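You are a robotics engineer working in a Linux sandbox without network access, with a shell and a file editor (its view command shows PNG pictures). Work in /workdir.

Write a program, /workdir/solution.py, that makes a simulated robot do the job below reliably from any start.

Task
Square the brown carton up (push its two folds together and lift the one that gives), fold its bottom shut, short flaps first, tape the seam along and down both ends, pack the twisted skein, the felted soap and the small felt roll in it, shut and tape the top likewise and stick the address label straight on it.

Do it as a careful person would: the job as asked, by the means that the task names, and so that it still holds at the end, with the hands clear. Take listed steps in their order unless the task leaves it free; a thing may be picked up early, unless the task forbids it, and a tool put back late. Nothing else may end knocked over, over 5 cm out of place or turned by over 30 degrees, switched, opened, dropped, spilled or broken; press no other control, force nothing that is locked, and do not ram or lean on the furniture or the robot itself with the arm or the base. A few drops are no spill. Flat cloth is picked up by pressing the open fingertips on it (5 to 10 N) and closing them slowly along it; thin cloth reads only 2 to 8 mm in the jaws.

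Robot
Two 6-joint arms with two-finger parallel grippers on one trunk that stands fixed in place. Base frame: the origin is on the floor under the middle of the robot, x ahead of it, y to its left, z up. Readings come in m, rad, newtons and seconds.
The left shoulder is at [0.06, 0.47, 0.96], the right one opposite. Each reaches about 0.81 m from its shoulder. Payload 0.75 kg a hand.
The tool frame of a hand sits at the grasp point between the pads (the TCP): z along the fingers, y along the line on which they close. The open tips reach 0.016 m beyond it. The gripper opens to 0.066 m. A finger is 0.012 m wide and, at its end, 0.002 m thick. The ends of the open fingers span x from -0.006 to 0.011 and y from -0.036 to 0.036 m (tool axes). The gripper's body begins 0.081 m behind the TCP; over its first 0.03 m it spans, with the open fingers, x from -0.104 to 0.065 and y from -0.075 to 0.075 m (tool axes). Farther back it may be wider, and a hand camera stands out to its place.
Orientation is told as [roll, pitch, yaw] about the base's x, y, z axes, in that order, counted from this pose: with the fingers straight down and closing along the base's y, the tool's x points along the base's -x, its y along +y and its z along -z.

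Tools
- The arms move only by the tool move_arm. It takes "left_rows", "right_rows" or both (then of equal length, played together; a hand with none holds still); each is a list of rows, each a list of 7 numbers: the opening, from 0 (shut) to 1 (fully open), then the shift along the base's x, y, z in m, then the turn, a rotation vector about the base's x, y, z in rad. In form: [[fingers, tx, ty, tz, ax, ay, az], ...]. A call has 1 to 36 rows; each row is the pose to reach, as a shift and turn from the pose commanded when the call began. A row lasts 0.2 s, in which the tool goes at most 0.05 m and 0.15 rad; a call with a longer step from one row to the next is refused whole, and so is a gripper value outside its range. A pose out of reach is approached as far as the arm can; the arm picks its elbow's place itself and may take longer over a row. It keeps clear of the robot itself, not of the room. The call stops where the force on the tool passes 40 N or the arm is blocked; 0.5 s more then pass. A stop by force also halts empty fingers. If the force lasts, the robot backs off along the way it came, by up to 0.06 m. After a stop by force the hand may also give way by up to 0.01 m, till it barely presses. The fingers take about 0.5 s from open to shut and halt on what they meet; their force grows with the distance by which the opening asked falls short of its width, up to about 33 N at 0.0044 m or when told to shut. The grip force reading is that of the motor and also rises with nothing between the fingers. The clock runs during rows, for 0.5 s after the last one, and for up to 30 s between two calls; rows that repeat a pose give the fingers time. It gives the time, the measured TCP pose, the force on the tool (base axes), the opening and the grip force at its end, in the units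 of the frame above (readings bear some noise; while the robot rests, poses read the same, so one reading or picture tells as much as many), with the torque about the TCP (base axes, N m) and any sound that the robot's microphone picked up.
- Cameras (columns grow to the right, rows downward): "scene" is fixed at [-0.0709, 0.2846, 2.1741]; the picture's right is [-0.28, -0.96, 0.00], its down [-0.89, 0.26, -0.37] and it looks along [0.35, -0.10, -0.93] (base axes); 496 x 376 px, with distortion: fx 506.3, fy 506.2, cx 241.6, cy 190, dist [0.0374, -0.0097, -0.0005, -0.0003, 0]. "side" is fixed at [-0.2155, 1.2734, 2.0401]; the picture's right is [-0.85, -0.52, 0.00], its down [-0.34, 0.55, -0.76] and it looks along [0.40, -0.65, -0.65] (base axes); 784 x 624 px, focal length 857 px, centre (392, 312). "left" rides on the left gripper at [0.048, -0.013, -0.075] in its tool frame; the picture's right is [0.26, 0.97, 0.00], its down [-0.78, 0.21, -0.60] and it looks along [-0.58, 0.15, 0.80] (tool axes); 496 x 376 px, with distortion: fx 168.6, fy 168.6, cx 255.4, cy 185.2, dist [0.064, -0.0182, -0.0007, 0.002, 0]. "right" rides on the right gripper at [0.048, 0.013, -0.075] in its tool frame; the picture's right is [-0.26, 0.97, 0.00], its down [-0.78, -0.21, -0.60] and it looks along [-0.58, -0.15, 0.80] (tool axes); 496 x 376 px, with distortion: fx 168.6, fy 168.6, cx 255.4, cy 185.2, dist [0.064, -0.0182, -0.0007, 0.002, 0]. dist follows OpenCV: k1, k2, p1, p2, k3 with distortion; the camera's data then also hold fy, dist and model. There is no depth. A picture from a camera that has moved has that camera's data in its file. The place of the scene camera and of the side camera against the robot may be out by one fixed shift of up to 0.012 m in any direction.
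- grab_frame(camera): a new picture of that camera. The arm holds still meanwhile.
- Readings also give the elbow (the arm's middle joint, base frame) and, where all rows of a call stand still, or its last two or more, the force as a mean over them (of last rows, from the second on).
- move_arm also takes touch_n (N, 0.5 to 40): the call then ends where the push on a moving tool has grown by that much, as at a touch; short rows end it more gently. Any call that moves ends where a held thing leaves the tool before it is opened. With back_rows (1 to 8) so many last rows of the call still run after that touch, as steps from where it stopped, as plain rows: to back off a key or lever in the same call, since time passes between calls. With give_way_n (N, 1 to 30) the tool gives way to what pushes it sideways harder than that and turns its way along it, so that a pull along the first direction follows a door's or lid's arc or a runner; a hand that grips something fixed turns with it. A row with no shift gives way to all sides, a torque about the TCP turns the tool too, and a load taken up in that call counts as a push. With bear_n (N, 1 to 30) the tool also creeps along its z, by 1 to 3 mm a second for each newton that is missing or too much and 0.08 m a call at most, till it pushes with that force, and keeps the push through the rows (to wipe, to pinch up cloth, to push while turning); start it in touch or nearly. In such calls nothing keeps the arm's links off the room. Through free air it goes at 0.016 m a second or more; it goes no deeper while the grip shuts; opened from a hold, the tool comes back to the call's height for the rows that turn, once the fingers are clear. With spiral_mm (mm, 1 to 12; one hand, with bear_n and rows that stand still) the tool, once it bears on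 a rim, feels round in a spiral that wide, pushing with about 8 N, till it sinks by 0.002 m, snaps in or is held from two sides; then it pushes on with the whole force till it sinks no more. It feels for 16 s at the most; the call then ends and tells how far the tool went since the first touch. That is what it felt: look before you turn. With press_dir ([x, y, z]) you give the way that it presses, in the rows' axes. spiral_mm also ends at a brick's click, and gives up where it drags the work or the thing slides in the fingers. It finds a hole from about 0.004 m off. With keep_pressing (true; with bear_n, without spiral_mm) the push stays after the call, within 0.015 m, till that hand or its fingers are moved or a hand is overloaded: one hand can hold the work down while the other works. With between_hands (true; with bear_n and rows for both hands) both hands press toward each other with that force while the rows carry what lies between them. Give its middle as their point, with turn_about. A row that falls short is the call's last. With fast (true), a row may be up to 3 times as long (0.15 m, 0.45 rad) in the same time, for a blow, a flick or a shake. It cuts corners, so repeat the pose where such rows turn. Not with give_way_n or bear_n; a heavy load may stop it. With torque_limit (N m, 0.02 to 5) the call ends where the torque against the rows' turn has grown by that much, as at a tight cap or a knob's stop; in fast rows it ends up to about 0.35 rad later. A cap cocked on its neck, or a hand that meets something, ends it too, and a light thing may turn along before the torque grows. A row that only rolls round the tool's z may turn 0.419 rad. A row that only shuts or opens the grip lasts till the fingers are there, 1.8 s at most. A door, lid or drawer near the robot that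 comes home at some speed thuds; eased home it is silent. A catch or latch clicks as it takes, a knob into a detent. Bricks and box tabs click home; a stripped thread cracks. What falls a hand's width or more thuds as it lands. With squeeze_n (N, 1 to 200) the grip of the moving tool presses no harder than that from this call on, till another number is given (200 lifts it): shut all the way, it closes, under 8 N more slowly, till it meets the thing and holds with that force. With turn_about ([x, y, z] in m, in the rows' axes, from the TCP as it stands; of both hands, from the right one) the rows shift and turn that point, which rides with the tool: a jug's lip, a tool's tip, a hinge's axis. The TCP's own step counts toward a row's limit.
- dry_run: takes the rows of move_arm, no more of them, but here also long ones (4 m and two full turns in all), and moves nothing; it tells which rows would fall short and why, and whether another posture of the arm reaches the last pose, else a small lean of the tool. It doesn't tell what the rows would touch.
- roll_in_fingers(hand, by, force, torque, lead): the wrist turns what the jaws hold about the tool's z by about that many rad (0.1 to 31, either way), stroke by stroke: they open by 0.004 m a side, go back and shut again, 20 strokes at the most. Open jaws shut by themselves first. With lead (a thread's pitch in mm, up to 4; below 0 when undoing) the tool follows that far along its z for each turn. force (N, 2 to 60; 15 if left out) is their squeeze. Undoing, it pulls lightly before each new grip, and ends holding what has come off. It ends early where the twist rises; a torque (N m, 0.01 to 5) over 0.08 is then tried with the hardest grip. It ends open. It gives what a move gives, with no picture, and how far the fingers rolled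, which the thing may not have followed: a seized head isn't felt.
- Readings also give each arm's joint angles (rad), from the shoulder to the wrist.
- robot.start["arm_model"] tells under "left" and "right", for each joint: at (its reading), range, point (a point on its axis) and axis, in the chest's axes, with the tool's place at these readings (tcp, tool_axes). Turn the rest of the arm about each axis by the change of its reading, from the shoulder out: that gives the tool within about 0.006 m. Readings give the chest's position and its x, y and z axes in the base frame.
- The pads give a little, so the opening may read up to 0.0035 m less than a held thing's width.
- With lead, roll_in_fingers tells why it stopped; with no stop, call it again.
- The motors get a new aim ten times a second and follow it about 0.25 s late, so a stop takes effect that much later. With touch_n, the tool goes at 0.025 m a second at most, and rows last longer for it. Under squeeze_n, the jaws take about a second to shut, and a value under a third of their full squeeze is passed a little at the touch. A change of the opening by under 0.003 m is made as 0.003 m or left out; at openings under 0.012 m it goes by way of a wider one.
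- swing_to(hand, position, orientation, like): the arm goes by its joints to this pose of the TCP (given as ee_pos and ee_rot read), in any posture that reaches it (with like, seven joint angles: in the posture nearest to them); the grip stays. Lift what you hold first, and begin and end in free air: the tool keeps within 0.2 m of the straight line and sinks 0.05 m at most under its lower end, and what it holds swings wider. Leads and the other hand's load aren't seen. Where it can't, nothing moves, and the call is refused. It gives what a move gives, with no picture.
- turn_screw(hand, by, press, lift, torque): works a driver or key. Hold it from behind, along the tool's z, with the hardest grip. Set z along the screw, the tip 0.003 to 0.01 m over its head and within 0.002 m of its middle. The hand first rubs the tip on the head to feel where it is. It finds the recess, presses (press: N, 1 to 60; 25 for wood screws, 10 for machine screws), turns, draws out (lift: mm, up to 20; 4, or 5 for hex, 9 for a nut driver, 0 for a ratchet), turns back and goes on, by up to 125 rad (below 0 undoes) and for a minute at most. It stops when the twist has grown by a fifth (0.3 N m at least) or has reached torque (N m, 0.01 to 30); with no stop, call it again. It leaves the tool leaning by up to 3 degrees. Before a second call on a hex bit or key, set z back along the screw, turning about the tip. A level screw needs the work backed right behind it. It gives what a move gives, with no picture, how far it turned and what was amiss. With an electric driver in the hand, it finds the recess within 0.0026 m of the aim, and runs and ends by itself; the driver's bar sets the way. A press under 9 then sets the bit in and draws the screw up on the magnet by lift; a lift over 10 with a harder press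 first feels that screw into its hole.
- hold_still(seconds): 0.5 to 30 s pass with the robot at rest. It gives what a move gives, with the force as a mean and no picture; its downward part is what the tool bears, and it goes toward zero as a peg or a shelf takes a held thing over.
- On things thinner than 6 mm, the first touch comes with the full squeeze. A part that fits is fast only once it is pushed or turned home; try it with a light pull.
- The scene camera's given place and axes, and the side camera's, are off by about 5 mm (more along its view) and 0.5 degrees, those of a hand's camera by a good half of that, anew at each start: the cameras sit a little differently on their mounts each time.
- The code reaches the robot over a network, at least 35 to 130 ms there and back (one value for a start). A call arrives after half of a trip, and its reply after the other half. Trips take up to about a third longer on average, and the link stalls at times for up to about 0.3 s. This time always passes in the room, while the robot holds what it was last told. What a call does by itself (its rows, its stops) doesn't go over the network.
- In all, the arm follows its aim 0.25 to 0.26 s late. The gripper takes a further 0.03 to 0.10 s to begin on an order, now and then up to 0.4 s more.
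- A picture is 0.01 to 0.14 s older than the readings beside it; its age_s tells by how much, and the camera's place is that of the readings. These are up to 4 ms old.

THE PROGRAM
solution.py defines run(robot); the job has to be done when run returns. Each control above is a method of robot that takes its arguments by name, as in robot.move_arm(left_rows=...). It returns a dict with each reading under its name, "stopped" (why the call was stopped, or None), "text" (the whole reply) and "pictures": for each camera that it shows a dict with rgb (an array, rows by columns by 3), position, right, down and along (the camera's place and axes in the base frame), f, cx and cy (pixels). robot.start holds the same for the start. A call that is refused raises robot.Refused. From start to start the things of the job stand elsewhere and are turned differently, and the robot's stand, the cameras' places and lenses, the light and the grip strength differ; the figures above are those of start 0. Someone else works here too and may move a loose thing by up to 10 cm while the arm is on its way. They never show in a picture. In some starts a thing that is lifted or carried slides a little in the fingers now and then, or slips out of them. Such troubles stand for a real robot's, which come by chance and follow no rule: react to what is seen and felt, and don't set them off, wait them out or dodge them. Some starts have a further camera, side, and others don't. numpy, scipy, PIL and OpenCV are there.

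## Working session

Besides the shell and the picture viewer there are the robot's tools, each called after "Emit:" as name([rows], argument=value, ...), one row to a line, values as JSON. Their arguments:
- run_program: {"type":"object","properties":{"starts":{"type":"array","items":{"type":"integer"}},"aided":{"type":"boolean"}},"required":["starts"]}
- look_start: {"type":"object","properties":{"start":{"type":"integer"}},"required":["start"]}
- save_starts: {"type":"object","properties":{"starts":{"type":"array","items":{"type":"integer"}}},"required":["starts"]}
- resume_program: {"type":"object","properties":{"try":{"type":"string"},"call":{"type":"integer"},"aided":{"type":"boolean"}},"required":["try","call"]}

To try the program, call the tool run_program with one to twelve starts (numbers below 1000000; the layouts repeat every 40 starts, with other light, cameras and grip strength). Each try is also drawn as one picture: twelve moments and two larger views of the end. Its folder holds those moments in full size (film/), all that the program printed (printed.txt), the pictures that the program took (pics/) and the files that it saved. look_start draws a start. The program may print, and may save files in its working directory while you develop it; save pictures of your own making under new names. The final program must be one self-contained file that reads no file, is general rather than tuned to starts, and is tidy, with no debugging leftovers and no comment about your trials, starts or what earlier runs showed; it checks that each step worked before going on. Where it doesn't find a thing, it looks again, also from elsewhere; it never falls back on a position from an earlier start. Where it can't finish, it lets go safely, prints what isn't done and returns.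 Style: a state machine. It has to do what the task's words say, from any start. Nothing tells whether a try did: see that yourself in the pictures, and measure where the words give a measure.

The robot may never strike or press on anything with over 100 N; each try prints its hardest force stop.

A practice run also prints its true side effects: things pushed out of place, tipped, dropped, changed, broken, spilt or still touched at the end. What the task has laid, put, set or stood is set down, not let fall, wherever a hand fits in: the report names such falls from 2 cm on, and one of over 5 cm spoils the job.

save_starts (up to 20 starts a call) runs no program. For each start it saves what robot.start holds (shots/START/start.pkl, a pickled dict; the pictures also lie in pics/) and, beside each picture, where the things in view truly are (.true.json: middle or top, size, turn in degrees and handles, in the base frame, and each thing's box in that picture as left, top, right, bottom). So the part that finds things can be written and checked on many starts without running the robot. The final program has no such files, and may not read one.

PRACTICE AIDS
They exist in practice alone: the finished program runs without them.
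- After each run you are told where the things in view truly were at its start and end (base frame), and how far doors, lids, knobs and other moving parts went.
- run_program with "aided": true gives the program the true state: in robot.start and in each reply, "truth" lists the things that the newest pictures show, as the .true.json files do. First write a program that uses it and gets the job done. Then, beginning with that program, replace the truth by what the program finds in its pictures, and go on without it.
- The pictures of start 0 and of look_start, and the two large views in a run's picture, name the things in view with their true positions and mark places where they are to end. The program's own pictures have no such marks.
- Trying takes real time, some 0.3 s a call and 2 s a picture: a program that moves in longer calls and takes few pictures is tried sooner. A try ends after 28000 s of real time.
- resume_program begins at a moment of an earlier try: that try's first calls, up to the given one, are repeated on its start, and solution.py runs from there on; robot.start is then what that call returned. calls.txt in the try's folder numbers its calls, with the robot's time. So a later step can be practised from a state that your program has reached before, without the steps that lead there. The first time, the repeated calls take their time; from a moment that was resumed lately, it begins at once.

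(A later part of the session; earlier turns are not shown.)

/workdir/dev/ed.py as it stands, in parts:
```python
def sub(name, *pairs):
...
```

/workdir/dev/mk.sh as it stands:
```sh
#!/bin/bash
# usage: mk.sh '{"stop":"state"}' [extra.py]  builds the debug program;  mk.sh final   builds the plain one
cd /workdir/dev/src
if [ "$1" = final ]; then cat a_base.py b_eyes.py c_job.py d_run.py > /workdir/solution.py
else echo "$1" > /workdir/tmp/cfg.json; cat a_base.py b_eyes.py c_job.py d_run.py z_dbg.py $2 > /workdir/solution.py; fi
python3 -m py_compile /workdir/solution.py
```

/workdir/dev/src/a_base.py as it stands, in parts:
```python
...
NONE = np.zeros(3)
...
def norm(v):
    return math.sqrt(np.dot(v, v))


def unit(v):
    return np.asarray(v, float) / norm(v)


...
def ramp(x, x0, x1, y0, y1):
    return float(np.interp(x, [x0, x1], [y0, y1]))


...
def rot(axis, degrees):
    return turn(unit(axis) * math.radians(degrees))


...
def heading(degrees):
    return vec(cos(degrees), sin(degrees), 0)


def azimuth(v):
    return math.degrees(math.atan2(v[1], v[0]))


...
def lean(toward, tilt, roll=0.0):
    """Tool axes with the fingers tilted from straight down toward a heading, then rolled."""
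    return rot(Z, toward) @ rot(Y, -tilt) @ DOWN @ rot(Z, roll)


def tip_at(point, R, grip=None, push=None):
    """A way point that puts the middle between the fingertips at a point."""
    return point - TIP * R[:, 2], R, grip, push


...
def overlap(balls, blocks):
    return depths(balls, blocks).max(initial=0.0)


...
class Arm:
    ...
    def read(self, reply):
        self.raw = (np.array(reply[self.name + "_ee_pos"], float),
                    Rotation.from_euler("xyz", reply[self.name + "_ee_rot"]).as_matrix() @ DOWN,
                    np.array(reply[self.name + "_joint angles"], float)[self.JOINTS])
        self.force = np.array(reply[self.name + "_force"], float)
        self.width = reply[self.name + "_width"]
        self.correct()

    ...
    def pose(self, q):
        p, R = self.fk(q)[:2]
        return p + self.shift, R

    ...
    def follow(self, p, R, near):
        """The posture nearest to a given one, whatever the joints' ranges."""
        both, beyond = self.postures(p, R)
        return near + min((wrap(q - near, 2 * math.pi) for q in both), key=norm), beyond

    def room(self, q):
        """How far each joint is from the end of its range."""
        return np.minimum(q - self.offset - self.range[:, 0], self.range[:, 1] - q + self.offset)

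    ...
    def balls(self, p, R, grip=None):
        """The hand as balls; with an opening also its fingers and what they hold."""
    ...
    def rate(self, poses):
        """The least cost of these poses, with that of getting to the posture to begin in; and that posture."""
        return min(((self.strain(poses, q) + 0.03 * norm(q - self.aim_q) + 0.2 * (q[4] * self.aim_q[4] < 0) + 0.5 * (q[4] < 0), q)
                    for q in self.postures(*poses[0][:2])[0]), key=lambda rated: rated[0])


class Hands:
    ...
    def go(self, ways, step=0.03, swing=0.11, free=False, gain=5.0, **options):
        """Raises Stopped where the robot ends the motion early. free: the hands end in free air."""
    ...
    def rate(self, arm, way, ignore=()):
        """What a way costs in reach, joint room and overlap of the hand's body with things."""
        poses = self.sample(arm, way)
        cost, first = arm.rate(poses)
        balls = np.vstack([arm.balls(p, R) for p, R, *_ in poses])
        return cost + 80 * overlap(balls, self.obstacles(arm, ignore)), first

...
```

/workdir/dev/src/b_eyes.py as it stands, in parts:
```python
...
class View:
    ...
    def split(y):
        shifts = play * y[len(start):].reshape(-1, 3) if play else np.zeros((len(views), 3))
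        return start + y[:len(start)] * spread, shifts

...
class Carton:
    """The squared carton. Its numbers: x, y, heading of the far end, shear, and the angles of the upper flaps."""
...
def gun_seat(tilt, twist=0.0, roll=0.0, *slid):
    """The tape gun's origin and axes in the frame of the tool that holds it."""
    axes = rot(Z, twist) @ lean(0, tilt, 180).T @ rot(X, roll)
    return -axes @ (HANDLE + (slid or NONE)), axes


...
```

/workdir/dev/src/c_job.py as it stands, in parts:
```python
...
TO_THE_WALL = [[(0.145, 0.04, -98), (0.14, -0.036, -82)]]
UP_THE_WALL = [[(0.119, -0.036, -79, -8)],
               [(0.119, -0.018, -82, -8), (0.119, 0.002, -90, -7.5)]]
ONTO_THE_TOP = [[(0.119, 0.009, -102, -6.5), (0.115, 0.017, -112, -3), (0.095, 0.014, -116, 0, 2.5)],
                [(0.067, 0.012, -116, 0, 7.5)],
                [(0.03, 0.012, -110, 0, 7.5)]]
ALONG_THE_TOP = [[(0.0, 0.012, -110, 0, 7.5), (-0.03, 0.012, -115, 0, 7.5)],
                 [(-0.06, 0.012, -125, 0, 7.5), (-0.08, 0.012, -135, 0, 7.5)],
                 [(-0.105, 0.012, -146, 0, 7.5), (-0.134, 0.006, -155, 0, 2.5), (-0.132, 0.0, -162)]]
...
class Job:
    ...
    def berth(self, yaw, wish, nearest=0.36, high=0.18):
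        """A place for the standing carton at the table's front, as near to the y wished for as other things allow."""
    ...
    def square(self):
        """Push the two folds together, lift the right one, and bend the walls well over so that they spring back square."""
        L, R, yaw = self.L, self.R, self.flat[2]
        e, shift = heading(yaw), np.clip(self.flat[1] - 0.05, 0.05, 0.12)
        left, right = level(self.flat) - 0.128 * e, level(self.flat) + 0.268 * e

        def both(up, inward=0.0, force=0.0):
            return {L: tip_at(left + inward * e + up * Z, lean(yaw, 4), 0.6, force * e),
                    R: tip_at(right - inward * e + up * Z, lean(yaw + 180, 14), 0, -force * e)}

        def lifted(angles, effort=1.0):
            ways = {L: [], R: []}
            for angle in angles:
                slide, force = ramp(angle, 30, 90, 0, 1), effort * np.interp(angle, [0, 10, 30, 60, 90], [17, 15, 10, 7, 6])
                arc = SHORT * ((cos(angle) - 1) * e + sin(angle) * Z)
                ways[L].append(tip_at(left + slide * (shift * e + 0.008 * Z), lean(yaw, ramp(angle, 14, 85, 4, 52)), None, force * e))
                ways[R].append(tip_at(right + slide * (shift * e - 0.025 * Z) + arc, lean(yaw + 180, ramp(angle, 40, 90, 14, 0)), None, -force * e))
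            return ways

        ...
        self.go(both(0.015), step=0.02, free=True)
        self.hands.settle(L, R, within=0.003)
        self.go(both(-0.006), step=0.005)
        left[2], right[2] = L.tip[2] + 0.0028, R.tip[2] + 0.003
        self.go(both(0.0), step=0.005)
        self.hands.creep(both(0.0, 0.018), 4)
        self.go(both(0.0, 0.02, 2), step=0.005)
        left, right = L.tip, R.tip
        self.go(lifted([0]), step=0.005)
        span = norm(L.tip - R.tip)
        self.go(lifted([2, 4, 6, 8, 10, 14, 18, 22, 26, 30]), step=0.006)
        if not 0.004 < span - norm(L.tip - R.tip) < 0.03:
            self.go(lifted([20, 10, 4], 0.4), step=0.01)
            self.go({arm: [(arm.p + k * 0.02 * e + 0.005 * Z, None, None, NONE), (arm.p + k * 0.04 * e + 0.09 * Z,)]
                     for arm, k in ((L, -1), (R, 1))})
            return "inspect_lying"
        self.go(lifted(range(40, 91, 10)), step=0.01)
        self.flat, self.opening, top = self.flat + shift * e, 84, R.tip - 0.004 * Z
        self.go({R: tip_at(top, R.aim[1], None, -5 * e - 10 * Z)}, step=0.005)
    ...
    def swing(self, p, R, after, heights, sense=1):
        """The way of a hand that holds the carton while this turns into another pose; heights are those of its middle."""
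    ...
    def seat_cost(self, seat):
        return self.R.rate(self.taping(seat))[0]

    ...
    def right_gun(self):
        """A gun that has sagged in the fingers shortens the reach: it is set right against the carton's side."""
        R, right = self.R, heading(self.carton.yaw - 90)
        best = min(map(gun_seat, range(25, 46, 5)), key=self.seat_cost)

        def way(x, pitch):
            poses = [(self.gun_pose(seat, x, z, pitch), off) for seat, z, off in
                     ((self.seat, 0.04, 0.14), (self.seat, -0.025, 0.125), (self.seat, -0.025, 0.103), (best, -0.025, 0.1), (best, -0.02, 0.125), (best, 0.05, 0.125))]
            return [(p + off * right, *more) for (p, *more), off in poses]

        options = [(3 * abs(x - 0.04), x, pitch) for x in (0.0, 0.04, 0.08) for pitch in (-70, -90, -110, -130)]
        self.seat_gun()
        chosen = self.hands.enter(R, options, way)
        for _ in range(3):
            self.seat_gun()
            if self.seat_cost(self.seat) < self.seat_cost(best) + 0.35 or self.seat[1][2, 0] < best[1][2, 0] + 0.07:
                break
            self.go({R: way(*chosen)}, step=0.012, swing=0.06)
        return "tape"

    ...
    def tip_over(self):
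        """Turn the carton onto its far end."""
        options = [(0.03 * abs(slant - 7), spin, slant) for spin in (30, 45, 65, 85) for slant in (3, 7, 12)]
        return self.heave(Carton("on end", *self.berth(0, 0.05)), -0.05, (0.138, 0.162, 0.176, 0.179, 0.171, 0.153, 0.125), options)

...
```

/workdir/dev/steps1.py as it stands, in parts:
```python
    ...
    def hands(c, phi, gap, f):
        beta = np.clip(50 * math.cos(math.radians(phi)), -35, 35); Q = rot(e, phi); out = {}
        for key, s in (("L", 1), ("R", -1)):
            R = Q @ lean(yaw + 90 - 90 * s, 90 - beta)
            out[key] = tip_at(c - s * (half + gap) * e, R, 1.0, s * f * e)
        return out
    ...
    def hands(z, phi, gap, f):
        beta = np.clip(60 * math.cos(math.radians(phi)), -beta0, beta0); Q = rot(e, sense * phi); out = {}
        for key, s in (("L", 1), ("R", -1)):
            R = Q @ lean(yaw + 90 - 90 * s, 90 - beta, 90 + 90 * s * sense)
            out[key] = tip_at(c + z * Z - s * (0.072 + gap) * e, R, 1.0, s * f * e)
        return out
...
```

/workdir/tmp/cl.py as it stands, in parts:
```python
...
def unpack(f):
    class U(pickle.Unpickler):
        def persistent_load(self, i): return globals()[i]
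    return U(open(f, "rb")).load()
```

```bash
cd /workdir; cat dev/lg.sh dev/tp.sh dev/ed.py; dev/lg.sh 137_start53 207 225 200
```

```text
#!/bin/bash
# lg.sh run from to : log between calls
awk -v a=$2 -v b=$3 '/^== /{n=$3} n>=a && n<b' /workdir/runs/$1/log.txt | sed 's/  */ /g; s/\[ /[/g; s/ \]/]/g' | cut -c1-${4:-170}
#!/bin/bash
/workdir/dev/lg.sh $1 $2 $3 150 | grep -v "travel\|^ fit\|spot\|REACH\|FIT" | sed 's/ w0.0\([0-9]*\)/ w\1/; s/ [0-9]*s roll_tape:[0-9]*//; s/ F\[[^]]*\]//; s/ roller \[[^ ]* \([^ ]*\) [^]]*\] q.*/ \1/; s/ r \[[^]]*\]//' | paste -sd'|' | sed 's/| heard/ H/g; s/| rips/ n/g; s/| held/ h/g' | tr '|' '\n'
def sub(name, *pairs):
    path = "/workdir/dev/src/" + {"a": "a_base.py", "b": "b_eyes.py", "c": "c_job.py", "d": "d_run.py", "z": "z_dbg.py"}[name]
    s = open(path).read()
    for a, b in zip(pairs[::2], pairs[1::2]):
        if "…" in a:
            x, y = a.split("…"); assert s.count(x) == 1, (s.count(x), x); i = s.index(x); j = s.index(y, i + len(x)) + len(y); s = s[:i] + b + s[j:]
        else:
            assert s.count(a) == 1, (s.count(a), a); s = s.replace(a, b)
    open(path, "w").write(s)
== take_gun 207
 choose right [25.0, 0.0] [0.7 0.6 1.3 -0.3 0.9 -2.5] 0.81
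 [208 388s travel:528] r [0.542 -0.147 0.887] e[-2 2 2] r0 F[-6 -6 0] w0.0659
 spot gun [0.585 -0.124 9.762] 0.83 err [-6. 4.] 1
 [211 390s reach_for:1274] r [0.545 -0.148 0.797] e[-1 1 2] r0 F[0 1 2] w0.0659
 spot gun [0.583 -0.126 9.326] 0.68 err [-8. 2.] 0
 [213 392s take_gun:1774] r [0.545 -0.15 0.753] e[-1 -1 -1] r1 F[-3 -3 3] w0.0659
 [214 394s jaws:398] r [0.547 -0.149 0.754] e[1 0 0] r0 F[-4 -3 4] w0.0218
 [215 396s take_gun:1781] r [0.544 -0.151 0.874] e[-1 -2 -10] r1 F[1 1 -8] w0.0218 T0.18 g20
== right_gun 215
 held 54/0 roller [0.118 0.034 0.155] q0.81
 choose right [0.04, -90.0] [0.7 0.2 1.1 0.3 1.2 -0.5] 0.20
 [217 402s travel:528] r [0.437 -0.093 1.132] e[2 -1 -5] r1 F[1 1 -8] w0.0218 T0.17 g20
 held 54/0 roller [0.119 0.034 0.155] q0.82
 [219 408s right_gun:1801] r [0.44 -0.08 1.146] e[0 -1 -3] r0 F[0 2 -9] w0.0218 T0.25 g20
 held 23/-0 roller [0.178 0.031 0.078] q0.82
== tape 220
 choose right [] [0.6 0.6 0.8 0.7 0.7 -0.9] 0.70
 [221 411s travel:528] r [0.561 0.002 1.147] e[0 -2 2] r1 F[-11 -9 -10] w0.0218 T0.22 g20
 held 23/-0 roller [0.179 0.032 0.077] q0.82
 [223 415s roll_tape:1842] r [0.605 -0.015 1.064] e[-1 0 4] r1 F[-10 -5 -5] w0.0218 T0.18 g20
 rips0
 held 23/0 roller [0.178 0.033 0.078] q0.82
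 [225 416s roll_tape:1842] r [0.575 0.012 1.05] e[-18 22 -6] r5 F[18 8 -4] w0.0234 T0.75 g20
 rips0
 held 21/-8 roller [0.185 0.008 0.071] q0.82
 [227 418s roll_tape:1842] r [0.571 0.012 1.051] e[-24 22 -7] r7 F[18 8 -3] w0.0256 T0.84 g20
 rips0
 held 18/-14 roller [0.188 -0.013 0.062] q0.82
 [229 419s roll_tape:1842] r [0.57 0.008 1.052] e[-26 18 -7] r7 F[20 8 -3] w0.0281 T1.04 g20
 rips0
 held 15/-19 roller [0.19 -0.031 0.05] q0.79
 [231 420s roll_tape:1842] r [0.572 0.005 1.052] e[-24 15 -8] r8 F[20 6 -5] w0.0297 T1.21 g20
 rips0
 held 8/-15 roller [0.19 -0.015 0.028] q0.60
 [233 424s roll_tape:1842] r [0.539 0.021 1.101] e[-24 17 -7] r6 F[15 5 -5] w0.0297 T0.66 g20
 heard rip, rip
 held 9/-16 roller [0.19 -0.019 0.03] q0.58
 [235 429s roll_tape:1842] r [0.455 0.043 1.119] e[-6 -5 3] r0 F[7 8 0] w0.0218 T0.23 g20
 heard rip
 held 14/0 roller [0.196 0.033 0.05] q0.79
 [237 431s roll_tape:1842] r [0.435 0.055 1.114] e[3 -6 -5] r3 F[5 3 0] w0.0218 T0.41 g20
 heard rip
 held 14/-1 roller [0.196 0.031 0.051] q0.80
 [239 432s roll_tape:1842] r [0.423 0.066 1.122] e[6 -2 -2] r2 F[-4 -6 3] w0.0218 T0.37 g20
 heard rip
 rips5
 [240 435s tape:1900] l [0.384 0.173 0.966] e[1 0 2] r0 F[5 -5 0] w0.0517
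 choose left [-90.0] [0.5 0.6 1.2 0.8 1.4 -0.1] 0.06
 [241 439s travel:528] l [0.459 0.107 0.963] e[0 0 -1] r1 F[-9 4 -1] w0.0
 [242 440s steady:1888] l [0.449 0.087 0.928] e[-1 -1 1] r0 F[2 -1 2] w0.0
 [243 441s steady:1889] l [0.447 0.088 0.91] e[-3 -1 -5] r1 F[0 1 14] w0.0
 held 14/-1 roller [0.196 0.029 0.05] q0.79
 FAR right hand row 11 (row 11: the arm can't take that pose from this posture; short by 0.006 m and 0.035 rad)
 TROUBLE right hand out of reach, approached as far as the arm can: row 11 (row 11: the arm can't take that pose from this posture; short by 0.006 m and 0.035 rad)
 [245 444s roll_tape:1842] r [0.372 0.089 1.12] e[0 0 0] r0 F[6 4 2] w0.0218 T0.42 g20
 heard rip, rip
 ^ raised in roll_tape:1842
```

```bash
cd /workdir; for d in runs/1[0-3]*_start*; do g=$(grep -o " g[0-9]*$" $d/log.txt 2>/dev/null | head -1); [ -n "$g" ] && echo "${d##*_start}:$g"; done | sort -u -n | tr -d ' ' | paste -sd' '; grep -n "== tip_over" runs/137_start41/log.txt; dev/lg.sh 137_start41 $(grep "== tip_over" runs/137_start41/log.txt | head -1 | awk '{print $3, $3+1}') 260
```

```text
8:g33 9:g33 11:g33 12:g33 13:g29 14:g33 15:g28 16:g20 17:g29 19:g32 20:g33 23:g33 24:g30 25:g33 27:g33 28:g33 29:g34 30:g26 31:g34 32:g25 33:g33 34:g22 35:g33 36:g34 37:g22 38:g33 40:g23 41:g29 42:g33 43:g33 48:g25 53:g20
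242:== tip_over 207
274:== tip_over 232
== tip_over 207
 choose left [45.0, 7.0] [0.3 0.6 1.9 -1.6 -1.5 -0.1] 0.83
 [208 350s travel:523] l [0.288 0.157 1.017] e[0 0 -2] r1 F[-2 3 -1] w0.0467
 [209 flip left] None
 [210 355s travel:528] l [0.363 0.143 0.92] e[-2 1 0] r0 F[-5 1 2] w0.0467
 choose right [30.0, 12.0] [1.1 0.2 2.6 0.1 -1. -0.6] 2.83
 [211 360s travel:523] r [0.408 -0.218 1.248] e[-1 -1 5] r1 F[5 2 4] w0.0461
 [212 flip right] None
 [213 364s travel:528] r [0.262 -0.084 0.922] e[-1 0 1] r0 F[1 1 2] w0.0461
 fit 216 bottom up 0.361 0.006 -23 sh-1 q0.83 -2,-1,-0@90/90 -3,1,-0@90/90 -1,2,-0@90/90 -1,0,-0@90/90 0s
 FIT 216 bot 0.361 0.006 -23 sh-1 q0.83 -2,-1,-0@90/90 -3,1,-0@90/90 -1,2,-0@90/90 -1,0,-0@90/90
 [217 365s heave:1948] l [0.355 0.118 0.871] e[0 -1 0] r0 F[-5 2 2] w0.0467 r [0.272 -0.061 0.873] e[-2 0 3] r0 F[-3 -4 3] w0.0461
 FAR right hand row 1 (row 1: the arm would meet the robot's body; short by 0.004 m and 0.0 rad)
 TROUBLE right hand out of reach, approached as far as the arm can: row 1 (row 1: the arm would meet the robot's body; short by 0.004 m and 0.0 rad)
 [218 366s heave:1951] l [0.353 0.113 0.87] e[0 0 0] r0 F[-1 2 2] w0.0467 r [0.275 -0.058 0.873] e[0 0 0] r0 F[-2 -5 3] w0.0461
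 ^ raised in heave:1951
```

```bash
cd /workdir; grep -n "== square" runs/137_start40/log.txt; for n in $(grep "== square" runs/137_start40/log.txt | awk '{print $3}'); do dev/lg.sh 137_start40 $n $((n+1)) 200 | grep "square:" | tail -n +4 | head -4; echo; done
```

```text
33:== square 41
54:== square 61
77:== square 83
 [53 83s square:1499] l [0.41 0.226 0.741] e[-1 -3 1] r0 F[-3 3 1] w0.0402 r [0.446 -0.122 0.746] e[-4 3 1] r1 F[-8 -6 2] w0.0
 [54 85s square:1501] l [0.413 0.224 0.743] e[2 -2 1] r1 F[-4 18 2] w0.0402 r [0.445 -0.122 0.743] e[-2 0 -3] r1 F[8 -11 -3] w0.0
 [55 88s square:1503] l [0.412 0.225 0.741] e[2 -1 -1] r1 F[5 7 -2] w0.0402 r [0.449 -0.113 0.814] e[5 -9 -2] r1 F[1 -13 -2] w0.0
 [56 91s square:1505] l [0.41 0.227 0.742] e[0 1 1] r0 F[-5 9 0] w0.0402 r [0.443 -0.12 0.757] e[-3 2 2] r1 F[1 -5 2] w0.0

 [75 112s square:1499] l [0.402 0.229 0.741] e[-1 -4 0] r0 F[-4 4 2] w0.0402 r [0.435 -0.119 0.744] e[-5 2 0] r1 F[-6 -6 2] w0.0
 [76 114s square:1501] l [0.404 0.227 0.742] e[2 -1 2] r0 F[-6 18 1] w0.0402 r [0.433 -0.119 0.742] e[-2 0 -2] r0 F[6 -13 -3] w0.0
 [77 118s square:1503] l [0.402 0.228 0.74] e[0 -1 0] r0 F[5 6 -1] w0.0402 r [0.437 -0.11 0.813] e[5 -10 -1] r1 F[1 -12 -1] w0.0
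 [78 120s square:1505] l [0.403 0.229 0.741] e[0 0 0] r0 F[-6 10 2] w0.0402 r [0.431 -0.118 0.756] e[-4 1 2] r1 F[1 -5 3] w0.0

 [95 140s square:1499] l [0.4 0.232 0.742] e[-1 -4 1] r1 F[-4 4 1] w0.0402 r [0.426 -0.117 0.745] e[-2 3 1] r1 F[-5 -7 2] w0.0
 [96 141s square:1501] l [0.4 0.231 0.742] e[0 -1 1] r0 F[-2 16 1] w0.0402 r [0.427 -0.116 0.745] e[1 1 0] r1 F[5 -14 0] w0.0
 [97 145s square:1503] l [0.399 0.23 0.741] e[0 -2 -1] r1 F[5 5 -4] w0.0402 r [0.425 -0.097 0.817] e[0 1 1] r1 F[1 -10 -2] w0.0
 [98 148s square:1509] l [0.401 0.15 0.75] e[-4 -4 1] r1 F[-5 7 4] w0.0402 r [0.42 -0.041 0.882] e[-2 13 22] r4 F[-2 -5 13] w0.0
```

```bash
cd /workdir; cat tmp/cl.py | head -20; cat > tmp/to.py <<'E'
import sys
exec(open('/workdir/tmp/cl.py').read().split("#END")[0])
E
grep -n "choose right" runs/13[27]_start*/log.txt | head -0; for d in runs/13[27]_start*; do awk '/^== /{s=$2} s=="tip_over" && /choose/{printf "%s ", $0} s=="tip_over" && /FIT.* bot/{print $4,$5,$6}' $d/log.txt | sed 's/  */ /g' | cut -c1-200; done
```

```text
import pickle, sys
src = "".join(open("/workdir/dev/src/" + f).read() for f in ("a_base.py", "b_eyes.py", "c_job.py", "d_run.py"))
exec(src)
np.set_printoptions(precision=3, suppress=True, linewidth=200)
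import io
class Spy: pass
def unpack(f):
    class U(pickle.Unpickler):
        def persistent_load(self, i): return globals()[i]
    return U(open(f, "rb")).load()
 choose left [30.0, 7.0] [ 0.3 0.7 1.6 1.4 1.6 -2.8] 0.14 choose right [30.0, 7.0] [ 0.9 0.3 2.5 -0.2 -1.1 -0.5] 0.94 0.416 0.000 -25
 choose left [45.0, 7.0] [ 0.3 0.6 1.9 -1.6 -1.5 -0.1] 0.83 choose right [30.0, 12.0] [ 1.1 0.2 2.6 0. -1. -0.5] 2.83 0.370 0.008 -23
 choose left [45.0, 7.0] [ 0.3 0.6 1.9 -1.6 -1.5 -0.1] 0.83 choose right [30.0, 12.0] [ 1.1 0.2 2.6 0. -1. -0.6] 2.83 0.365 0.011 -23
 choose left [30.0, 7.0] [ 0.3 0.7 1.5 1.4 1.6 -2.8] 0.26 choose right [30.0, 12.0] [ 1. 0.2 2.5 -0. -1. -0.5] 1.12 0.411 -0.008 -27
 choose left [45.0, 7.0] [ 0.3 0.6 1.9 -1.6 -1.5 -0.1] 0.83 choose right [30.0, 12.0] [ 1.1 0.2 2.6 0.1 -1. -0.6] 2.83 0.362 0.018 -23
 choose left [45.0, 7.0] [ 0.3 0.6 1.9 -1.6 -1.5 -0.1] 0.83 choose right [30.0, 12.0] [ 1.1 0.2 2.6 0. -1. -0.5] 2.83 0.369 0.007 -23
 choose left [45.0, 7.0] [ 0.3 0.6 1.9 -1.6 -1.5 -0.2] 0.83 choose right [30.0, 12.0] [ 1.1 0.2 2.6 0. -1. -0.5] 2.83 0.359 0.008 -21
 choose left [30.0, 7.0] [ 0.3 0.7 1.6 1.4 1.6 -2.9] 0.45 choose right [30.0, 12.0] [ 1. 0.2 2.5 -0.1 -1. -0.5] 1.11 0.410 0.004 -25
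 choose left [45.0, 7.0] [ 0.3 0.6 1.9 -1.6 -1.5 -0.1] 0.83 choose right [30.0, 12.0] [ 1.1 0.2 2.6 0.1 -1. -0.6] 2.83 0.361 0.006 -23
 choose left [65.0, 7.0] [ 0.3 0.6 2. -1.6 -1.5 -0.5] 0.85 choose right [30.0, 12.0] [ 1.1 0.2 2.6 0. -1. -0.5] 2.80 0.360 0.004 -24
 choose left [45.0, 7.0] [ 0.3 0.5 2. -1.6 -1.5 -0.2] 0.83 choose right [30.0, 12.0] [ 1.1 0.2 2.6 0. -1. -0.5] 2.82 0.362 0.014 -23
 choose left [45.0, 7.0] [ 0.3 0.6 1.9 -1.6 -1.5 -0.1] 0.83 choose right [30.0, 12.0] [ 1.1 0.2 2.6 0.1 -1. -0.6] 2.83 0.357 0.012 -24
 choose left [30.0, 7.0] [ 0.2 0.7 1.6 1.4 1.6 -2.9] 0.42 choose right [30.0, 7.0] [ 1. 0.4 2.3 -0.1 -1.1 -0.5] 0.94 0.417 0.046 -24
```

```bash
cd /workdir; cat > tmp/to.py <<'E'
exec(open('/workdir/tmp/cl.py').read())
state, job = unpack("runs/137_start41/state207.pkl")
carton = job.carton
print(job.R.range.T, job.front)
def way(arm, after, along, heights, spin, slant):
    inward = heading(carton.yaw - 90 * arm.side)
    axes = rot(heading(carton.yaw + 90), -spin) @ lean(azimuth(inward), 90 - slant)
    p = tip_at(carton.middle + along * heading(carton.yaw) - 0.0735 * inward + 0.009 * Z, axes)[0]
    poses = job.swing(p, axes, after, heights, -1)
    pushes = [10 * heading(yaw - 90 * arm.side) for yaw in np.linspace(carton.yaw, after.yaw, len(poses))]
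    end, last, out = poses[-1][0] + (after.lift - 0.003 - heights[-1]) * Z, poses[-1][1], -unit(pushes[-1])
    return ([(p - 0.05 * inward + 0.05 * Z, axes, 0.7, NONE), (p - 0.025 * inward, axes), (p - 0.003 * inward, axes), (p, axes, 0.7, pushes[0])]
            + [(*pose, None, push) for pose, push in zip(poses, pushes)]
            + [(end, last), (end, last, None, NONE), (end + 0.03 * out, last), (end + 0.05 * out + 0.07 * Z, last)])
H = (0.138, 0.162, 0.176, 0.179, 0.171, 0.153, 0.125)
after = Carton("on end", *job.berth(0, 0.05)); print(after.numbers)
R = job.R
w = way(R, after, -0.05, H, 30, 12)
q = job.hands.rate(R, w, ["carton", "hand"])[1]
for p, A, *_ in w:
    q, b = R.follow(p, A, q)
    print(p, p - 0.2 * A[:, 2], q, R.room(q).min().round(2), overlap(R.balls(p, A), job.solid["stand"]).round(3), overlap(R.balls(p, A), job.solid["gun"]).round(3))
E
python3 tmp/to.py
```

```text
[[-3.054 -1.815  0.035 -3.054 -1.833 -3.054]
 [ 3.054  1.222  3.107  3.054  2.199  3.054]] 0.27700000000000014
[0.36 0.05 0.   0.   0.   0.   0.   0.  ]
[ 0.256 -0.097  0.923] [ 0.157 -0.267  0.959] [ 1.117  0.207  2.58   0.082 -1.037 -0.562] 0.54 0.0 0.0
[ 0.266 -0.074  0.873] [ 0.168 -0.244  0.909] [ 1.121  0.456  2.473  0.08  -1.177 -0.55 ] 0.65 0.022 0.0
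[ 0.275 -0.054  0.873] [ 0.176 -0.224  0.909] [ 1.123  0.478  2.393  0.085 -1.12  -0.556] 0.73 0.022 0.0
[ 0.276 -0.051  0.873] [ 0.178 -0.221  0.909] [ 1.123  0.481  2.382  0.086 -1.112 -0.557] 0.74 0.022 0.0
[ 0.276 -0.051  0.89 ] [ 0.178 -0.221  0.926] [ 1.123  0.418  2.392  0.088 -1.059 -0.562] 0.73 0.005 0.0
[ 0.285 -0.052  0.927] [ 0.208 -0.232  0.967] [ 1.009  0.275  2.378 -0.199 -0.888 -0.172] 0.74 0.0 0.0
[ 0.298 -0.052  0.952] [ 0.244 -0.24   0.994] [ 0.89   0.215  2.318 -0.552 -0.816  0.311] 0.8 0.0 0.0
[ 0.314 -0.052  0.964] [ 0.284 -0.245  1.004] [ 0.783  0.235  2.227 -0.871 -0.86   0.781] 0.9 0.0 0.0
[ 0.332 -0.05   0.962] [ 0.325 -0.246  0.998] [ 0.696  0.321  2.111 -1.093 -0.972  1.162] 0.89 0.0 0.0
[ 0.352 -0.046  0.946] [ 0.368 -0.243  0.975] [ 0.632  0.457  1.972 -1.232 -1.103  1.47 ] 0.76 0.0 0.0
[ 0.372 -0.039  0.917] [ 0.408 -0.235  0.937] [ 0.591  0.633  1.805 -1.32  -1.229  1.739] 0.58 0.0 0.0
[ 0.372 -0.039  0.898] [ 0.408 -0.235  0.918] [ 0.591  0.681  1.798 -1.306 -1.24   1.696] 0.53 0.0 0.0
[ 0.372 -0.039  0.898] [ 0.408 -0.235  0.918] [ 0.591  0.681  1.798 -1.306 -1.24   1.696] 0.53 0.0 0.0
[ 0.372 -0.069  0.898] [ 0.408 -0.265  0.918] [ 0.529  0.65   1.87  -1.346 -1.285  1.664] 0.57 0.0 0.0
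[ 0.372 -0.089  0.968] [ 0.408 -0.285  0.988] [ 0.485  0.452  1.917 -1.424 -1.285  1.824] 0.57 0.0 0.0
```

```bash
cd /workdir; sed -i '/^w = way/,$d' tmp/to.py; cat >> tmp/to.py <<'E'
for arm in (job.L, job.R):
    for slant in (3, 7, 12, 17):
        print(arm.name, slant, [(spin, round(job.hands.rate(arm, way(arm, after, -0.05, H, spin, slant), ["carton", "hand"])[0], 2)) for spin in (-135, -90, -45, -15, 0, 15, 30, 45, 65, 85, 135, 180)])
E
python3 tmp/to.py | sed 's/np.float64//g'
```

```text
[[-3.054 -1.815  0.035 -3.054 -1.833 -3.054]
 [ 3.054  1.222  3.107  3.054  2.199  3.054]] 0.27700000000000014
[0.36 0.05 0.   0.   0.   0.   0.   0.  ]
left 3 [(-135, (0.14)), (-90, (0.15)), (-45, (0.15)), (-15, (0.16)), (0, (0.16)), (15, (0.17)), (30, (0.84)), (45, (0.84)), (65, (0.84)), (85, (0.85)), (135, (0.24)), (180, (0.14))]
left 7 [(-135, (0.15)), (-90, (0.15)), (-45, (0.15)), (-15, (0.16)), (0, (0.16)), (15, (0.16)), (30, (0.83)), (45, (0.83)), (65, (0.83)), (85, (0.84)), (135, (0.28)), (180, (0.74))]
left 12 [(-135, (0.17)), (-90, (0.16)), (-45, (0.15)), (-15, (0.15)), (0, (0.15)), (15, (0.15)), (30, (0.83)), (45, (0.83)), (65, (0.83)), (85, (0.83)), (135, (0.36)), (180, (1.53))]
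left 17 [(-135, (0.18)), (-90, (0.19)), (-45, (0.16)), (-15, (0.15)), (0, (0.15)), (15, (0.16)), (30, (0.83)), (45, (0.84)), (65, (0.84)), (85, (0.85)), (135, (0.48)), (180, (2.24))]
right 3 [(-135, (3.59)), (-90, (2.87)), (-45, (2.31)), (-15, (2.36)), (0, (2.75)), (15, (2.83)), (30, (3.82)), (45, (3.21)), (65, (3.3)), (85, (3.54)), (135, (6.23)), (180, (4.14))]
right 7 [(-135, (2.82)), (-90, (2.08)), (-45, (1.26)), (-15, (1.18)), (0, (1.82)), (15, (2.05)), (30, (3.32)), (45, (3.61)), (65, (2.96)), (85, (3.47)), (135, (6.69)), (180, (4.57))]
right 12 [(-135, (2.13)), (-90, (0.68)), (-45, (0.34)), (-15, (0.24)), (0, (0.94)), (15, (1.33)), (30, (2.68)), (45, (3.97)), (65, (3.46)), (85, (3.45)), (135, (6.93)), (180, (4.83))]
right 17 [(-135, (1.14)), (-90, (0.13)), (-45, (0.15)), (-15, (0.2)), (0, (0.94)), (15, (0.96)), (30, (2.05)), (45, (3.47)), (65, (3.73)), (85, (3.39)), (135, (7.53)), (180, (4.72))]
```

```bash
cd /workdir; python3 - <<'E'
exec(open('dev/ed.py').read())
sub("c",
"options = [(0.03 * abs(slant - 7), spin, slant) for spin in (30, 45, 65, 85) for slant in (3, 7, 12)]",
"options = [(0.03 * abs(slant - 7) + 0.002 * abs(spin - 15), spin, slant) for spin in (-45, -15, 15, 45) for slant in (7, 12, 17)]",
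"[17, 15, 10, 7, 6]", "[19, 17, 10, 7, 6]",
"""        self.go(lifted([0]), step=0.005)
        span = norm(L.tip - R.tip)
        self.go(lifted([2, 4, 6, 8, 10, 14, 18, 22, 26, 30]), step=0.006)""",
"""        self.go(lifted([0], effort), step=0.005)
        span = norm(L.tip - R.tip)
        self.go(lifted([2, 4, 6, 8, 10, 14, 18, 22, 26, 30], effort), step=0.006)""",
"        e, shift = heading(yaw), np.clip(self.flat[1] - 0.05, 0.05, 0.12)\n",
"        e, shift, effort = heading(yaw), np.clip(self.flat[1] - 0.05, 0.05, 0.12), ramp(self.visits[\"square\"], 1, 4, 1, 1.4)\n",
"""UP_THE_WALL = [[(0.119, -0.036, -79, -8)],
               [(0.119, -0.018, -82, -8), (0.119, 0.002, -90, -7.5)]]""",
"""UP_THE_WALL = [[(0.119, -0.036, -79, -8)],
               [(0.119, -0.018, -82, -8.5), (0.119, 0.002, -90, -8)]]""",
"[(0.067, 0.012, -116, 0, 7.5)]", "[(0.067, 0.012, -116, 0, 8.5)]",
"[(0.03, 0.012, -110, 0, 7.5)]", "[(0.03, 0.012, -110, 0, 8.5)]",
"[(0.0, 0.012, -110, 0, 7.5), (-0.03, 0.012, -115, 0, 7.5)]", "[(0.0, 0.012, -110, 0, 8.5), (-0.03, 0.012, -115, 0, 8.5)]",
"(-0.06, 0.012, -125, 0, 7.5)", "(-0.06, 0.012, -125, 0, 8)",
"best = min(map(gun_seat, range(25, 46, 5)), key=self.seat_cost)", "best = min(map(gun_seat, range(32, 48, 5)), key=self.seat_cost)",
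)
E
cat > tmp/sc.py <<'E'
exec(open('/workdir/tmp/cl.py').read())
import glob
for d in sorted(glob.glob("runs/13[27]_start*")):
    for f in sorted(glob.glob(d + "/state*.pkl")):
        state, job = unpack(f)
        if state == "right_gun":
            print(f[5:], job.carton.pose[:3], job.carton.numbers[:3].round(2), " ".join(f"{job.seat_cost(gun_seat(t)):.1f}" for t in range(10, 61, 5)))
E
python3 tmp/sc.py
```

```text
132_start25/state155.pkl bot [  0.41  -0.   -26.33] 1.7 1.7 1.5 0.8 0.5 0.6 0.7 1.0 2.7 4.4 6.1
132_start25/state426.pkl upr [  0.42   0.01 -28.15] 1.2 1.4 2.3 2.3 1.2 0.6 0.5 0.6 0.8 1.7 3.6
132_start30/state154.pkl bot [  0.37   0.01 -24.7 ] 1.7 2.6 1.8 1.0 0.5 0.4 0.5 0.7 0.8 2.2 3.9
132_start30/state430.pkl upr [  0.39   0.02 -23.57] 1.1 1.3 2.3 3.0 1.3 0.6 0.5 0.7 0.8 1.7 3.4
132_start32/state174.pkl bot [  0.36   0.01 -22.96] 1.7 2.7 1.7 1.0 0.5 0.4 0.5 0.7 0.8 2.2 3.9
132_start32/state447.pkl upr [  0.39   0.02 -21.91] 1.1 1.3 2.2 2.0 1.3 0.6 0.6 0.7 0.9 2.5 4.2
132_start34/state159.pkl bot [  0.41  -0.01 -26.57] 1.6 1.7 1.5 0.9 0.5 0.5 0.7 0.8 1.9 3.5 5.2
132_start34/state430.pkl upr [  0.42  -0.   -28.59] 1.1 1.4 2.3 2.7 1.3 0.6 0.5 0.6 0.7 1.2 3.1
132_start35/state156.pkl bot [  0.36   0.02 -22.92] 1.7 2.7 1.7 0.9 0.5 0.4 0.6 0.7 1.0 2.7 4.4
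132_start35/state426.pkl upr [  0.39   0.02 -24.35] 1.1 1.4 2.3 2.8 1.3 0.6 0.5 0.6 0.8 1.5 3.2
132_start36/state217.pkl bot [ 0.36 -0.04 -2.81] 1.2 1.4 1.2 1.5 1.2 2.3 3.6 4.9 6.2 7.6 8.9
132_start36/state245.pkl bot [ 0.36 -0.04 -2.81] 1.2 1.4 1.1 1.5 1.1 2.3 3.5 4.8 6.2 7.5 8.9
132_start36/state390.pkl bot [  0.37   0.01 -23.84] 1.7 2.6 1.8 1.0 0.5 0.4 0.5 0.7 0.8 2.2 3.9
132_start36/state665.pkl upr [  0.39   0.01 -24.48] 1.1 1.3 2.2 2.1 1.3 0.6 0.5 0.6 0.8 1.4 3.1
137_start38/state179.pkl bot [  0.36   0.01 -23.22] 1.7 2.6 1.8 1.0 0.5 0.4 0.5 0.6 0.8 1.7 3.4
137_start38/state456.pkl upr [  0.38   0.01 -24.56] 1.1 1.3 2.2 2.1 1.4 0.6 0.5 0.5 0.6 0.8 1.8
137_start40/state196.pkl bot [  0.41  -0.   -25.52] 1.7 1.6 1.5 0.9 0.5 0.6 0.7 1.1 2.7 4.4 6.1
137_start40/state470.pkl upr [  0.42   0.01 -25.93] 1.1 1.4 2.3 2.0 1.3 0.6 0.6 0.7 0.9 2.5 4.2
137_start40/state540.pkl upr [  0.42   0.   -25.14] 1.1 1.3 2.3 1.9 1.3 0.6 0.6 0.8 1.4 3.0 4.6
137_start41/state154.pkl bot [  0.36   0.   -24.01] 1.6 2.6 1.8 1.0 0.5 0.4 0.5 0.6 0.7 1.4 3.1
137_start41/state449.pkl upr [  0.39   0.01 -25.84] 1.1 1.3 2.2 2.1 1.4 0.6 0.4 0.5 0.7 1.2 3.1
137_start42/state144.pkl bot [  0.36   0.01 -22.78] 1.7 2.4 1.7 0.9 0.5 0.4 0.6 0.7 0.8 2.5 4.2
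137_start42/state413.pkl upr [  0.4    0.02 -23.22] 1.1 1.4 2.3 2.0 1.3 0.6 0.6 0.7 1.0 2.6 4.2
137_start43/state143.pkl bot [  0.36   0.01 -25.49] 1.6 2.5 1.9 1.0 0.5 0.4 0.4 0.6 0.8 1.8 3.7
137_start43/state423.pkl upr [  0.39   0.02 -23.65] 1.1 1.3 2.2 3.0 1.4 0.6 0.6 0.7 0.8 1.8 3.5
137_start43/state498.pkl upr [  0.4    0.02 -23.03] 1.1 1.3 2.2 2.1 1.4 0.6 0.6 0.7 0.8 2.2 3.9
137_start53/state215.pkl bot [  0.42   0.05 -23.42] 2.0 1.5 1.2 0.8 0.9 2.2 3.7 5.3 6.9 8.6 10.3
137_start53/state280.pkl bot [  0.42   0.05 -25.5 ] 2.1 1.8 1.3 0.7 0.8 1.0 2.6 4.2 5.9 7.6 9.3
137_start53/state396.pkl bot [  0.42   0.05 -24.07] 2.0 1.5 1.2 0.7 0.8 1.8 3.3 4.9 6.6 8.3 10.0
137_start53/state462.pkl bot [  0.42   0.04 -23.93] 1.9 1.5 1.2 0.7 0.8 1.9 3.4 5.0 6.6 8.3 10.0
137_start53/state756.pkl upr [  0.42   0.05 -26.68] 1.2 1.7 2.6 1.9 0.9 0.6 0.7 1.3 3.2 5.0 6.9
```

```bash
cd /workdir; python3 - <<'E'
exec(open('dev/ed.py').read())
sub("c", "range(32, 48, 5)", "range(28, 45, 4)")
E
dev/mk.sh '{"max":8,"lines":2}'
```

```text
(no output)
```

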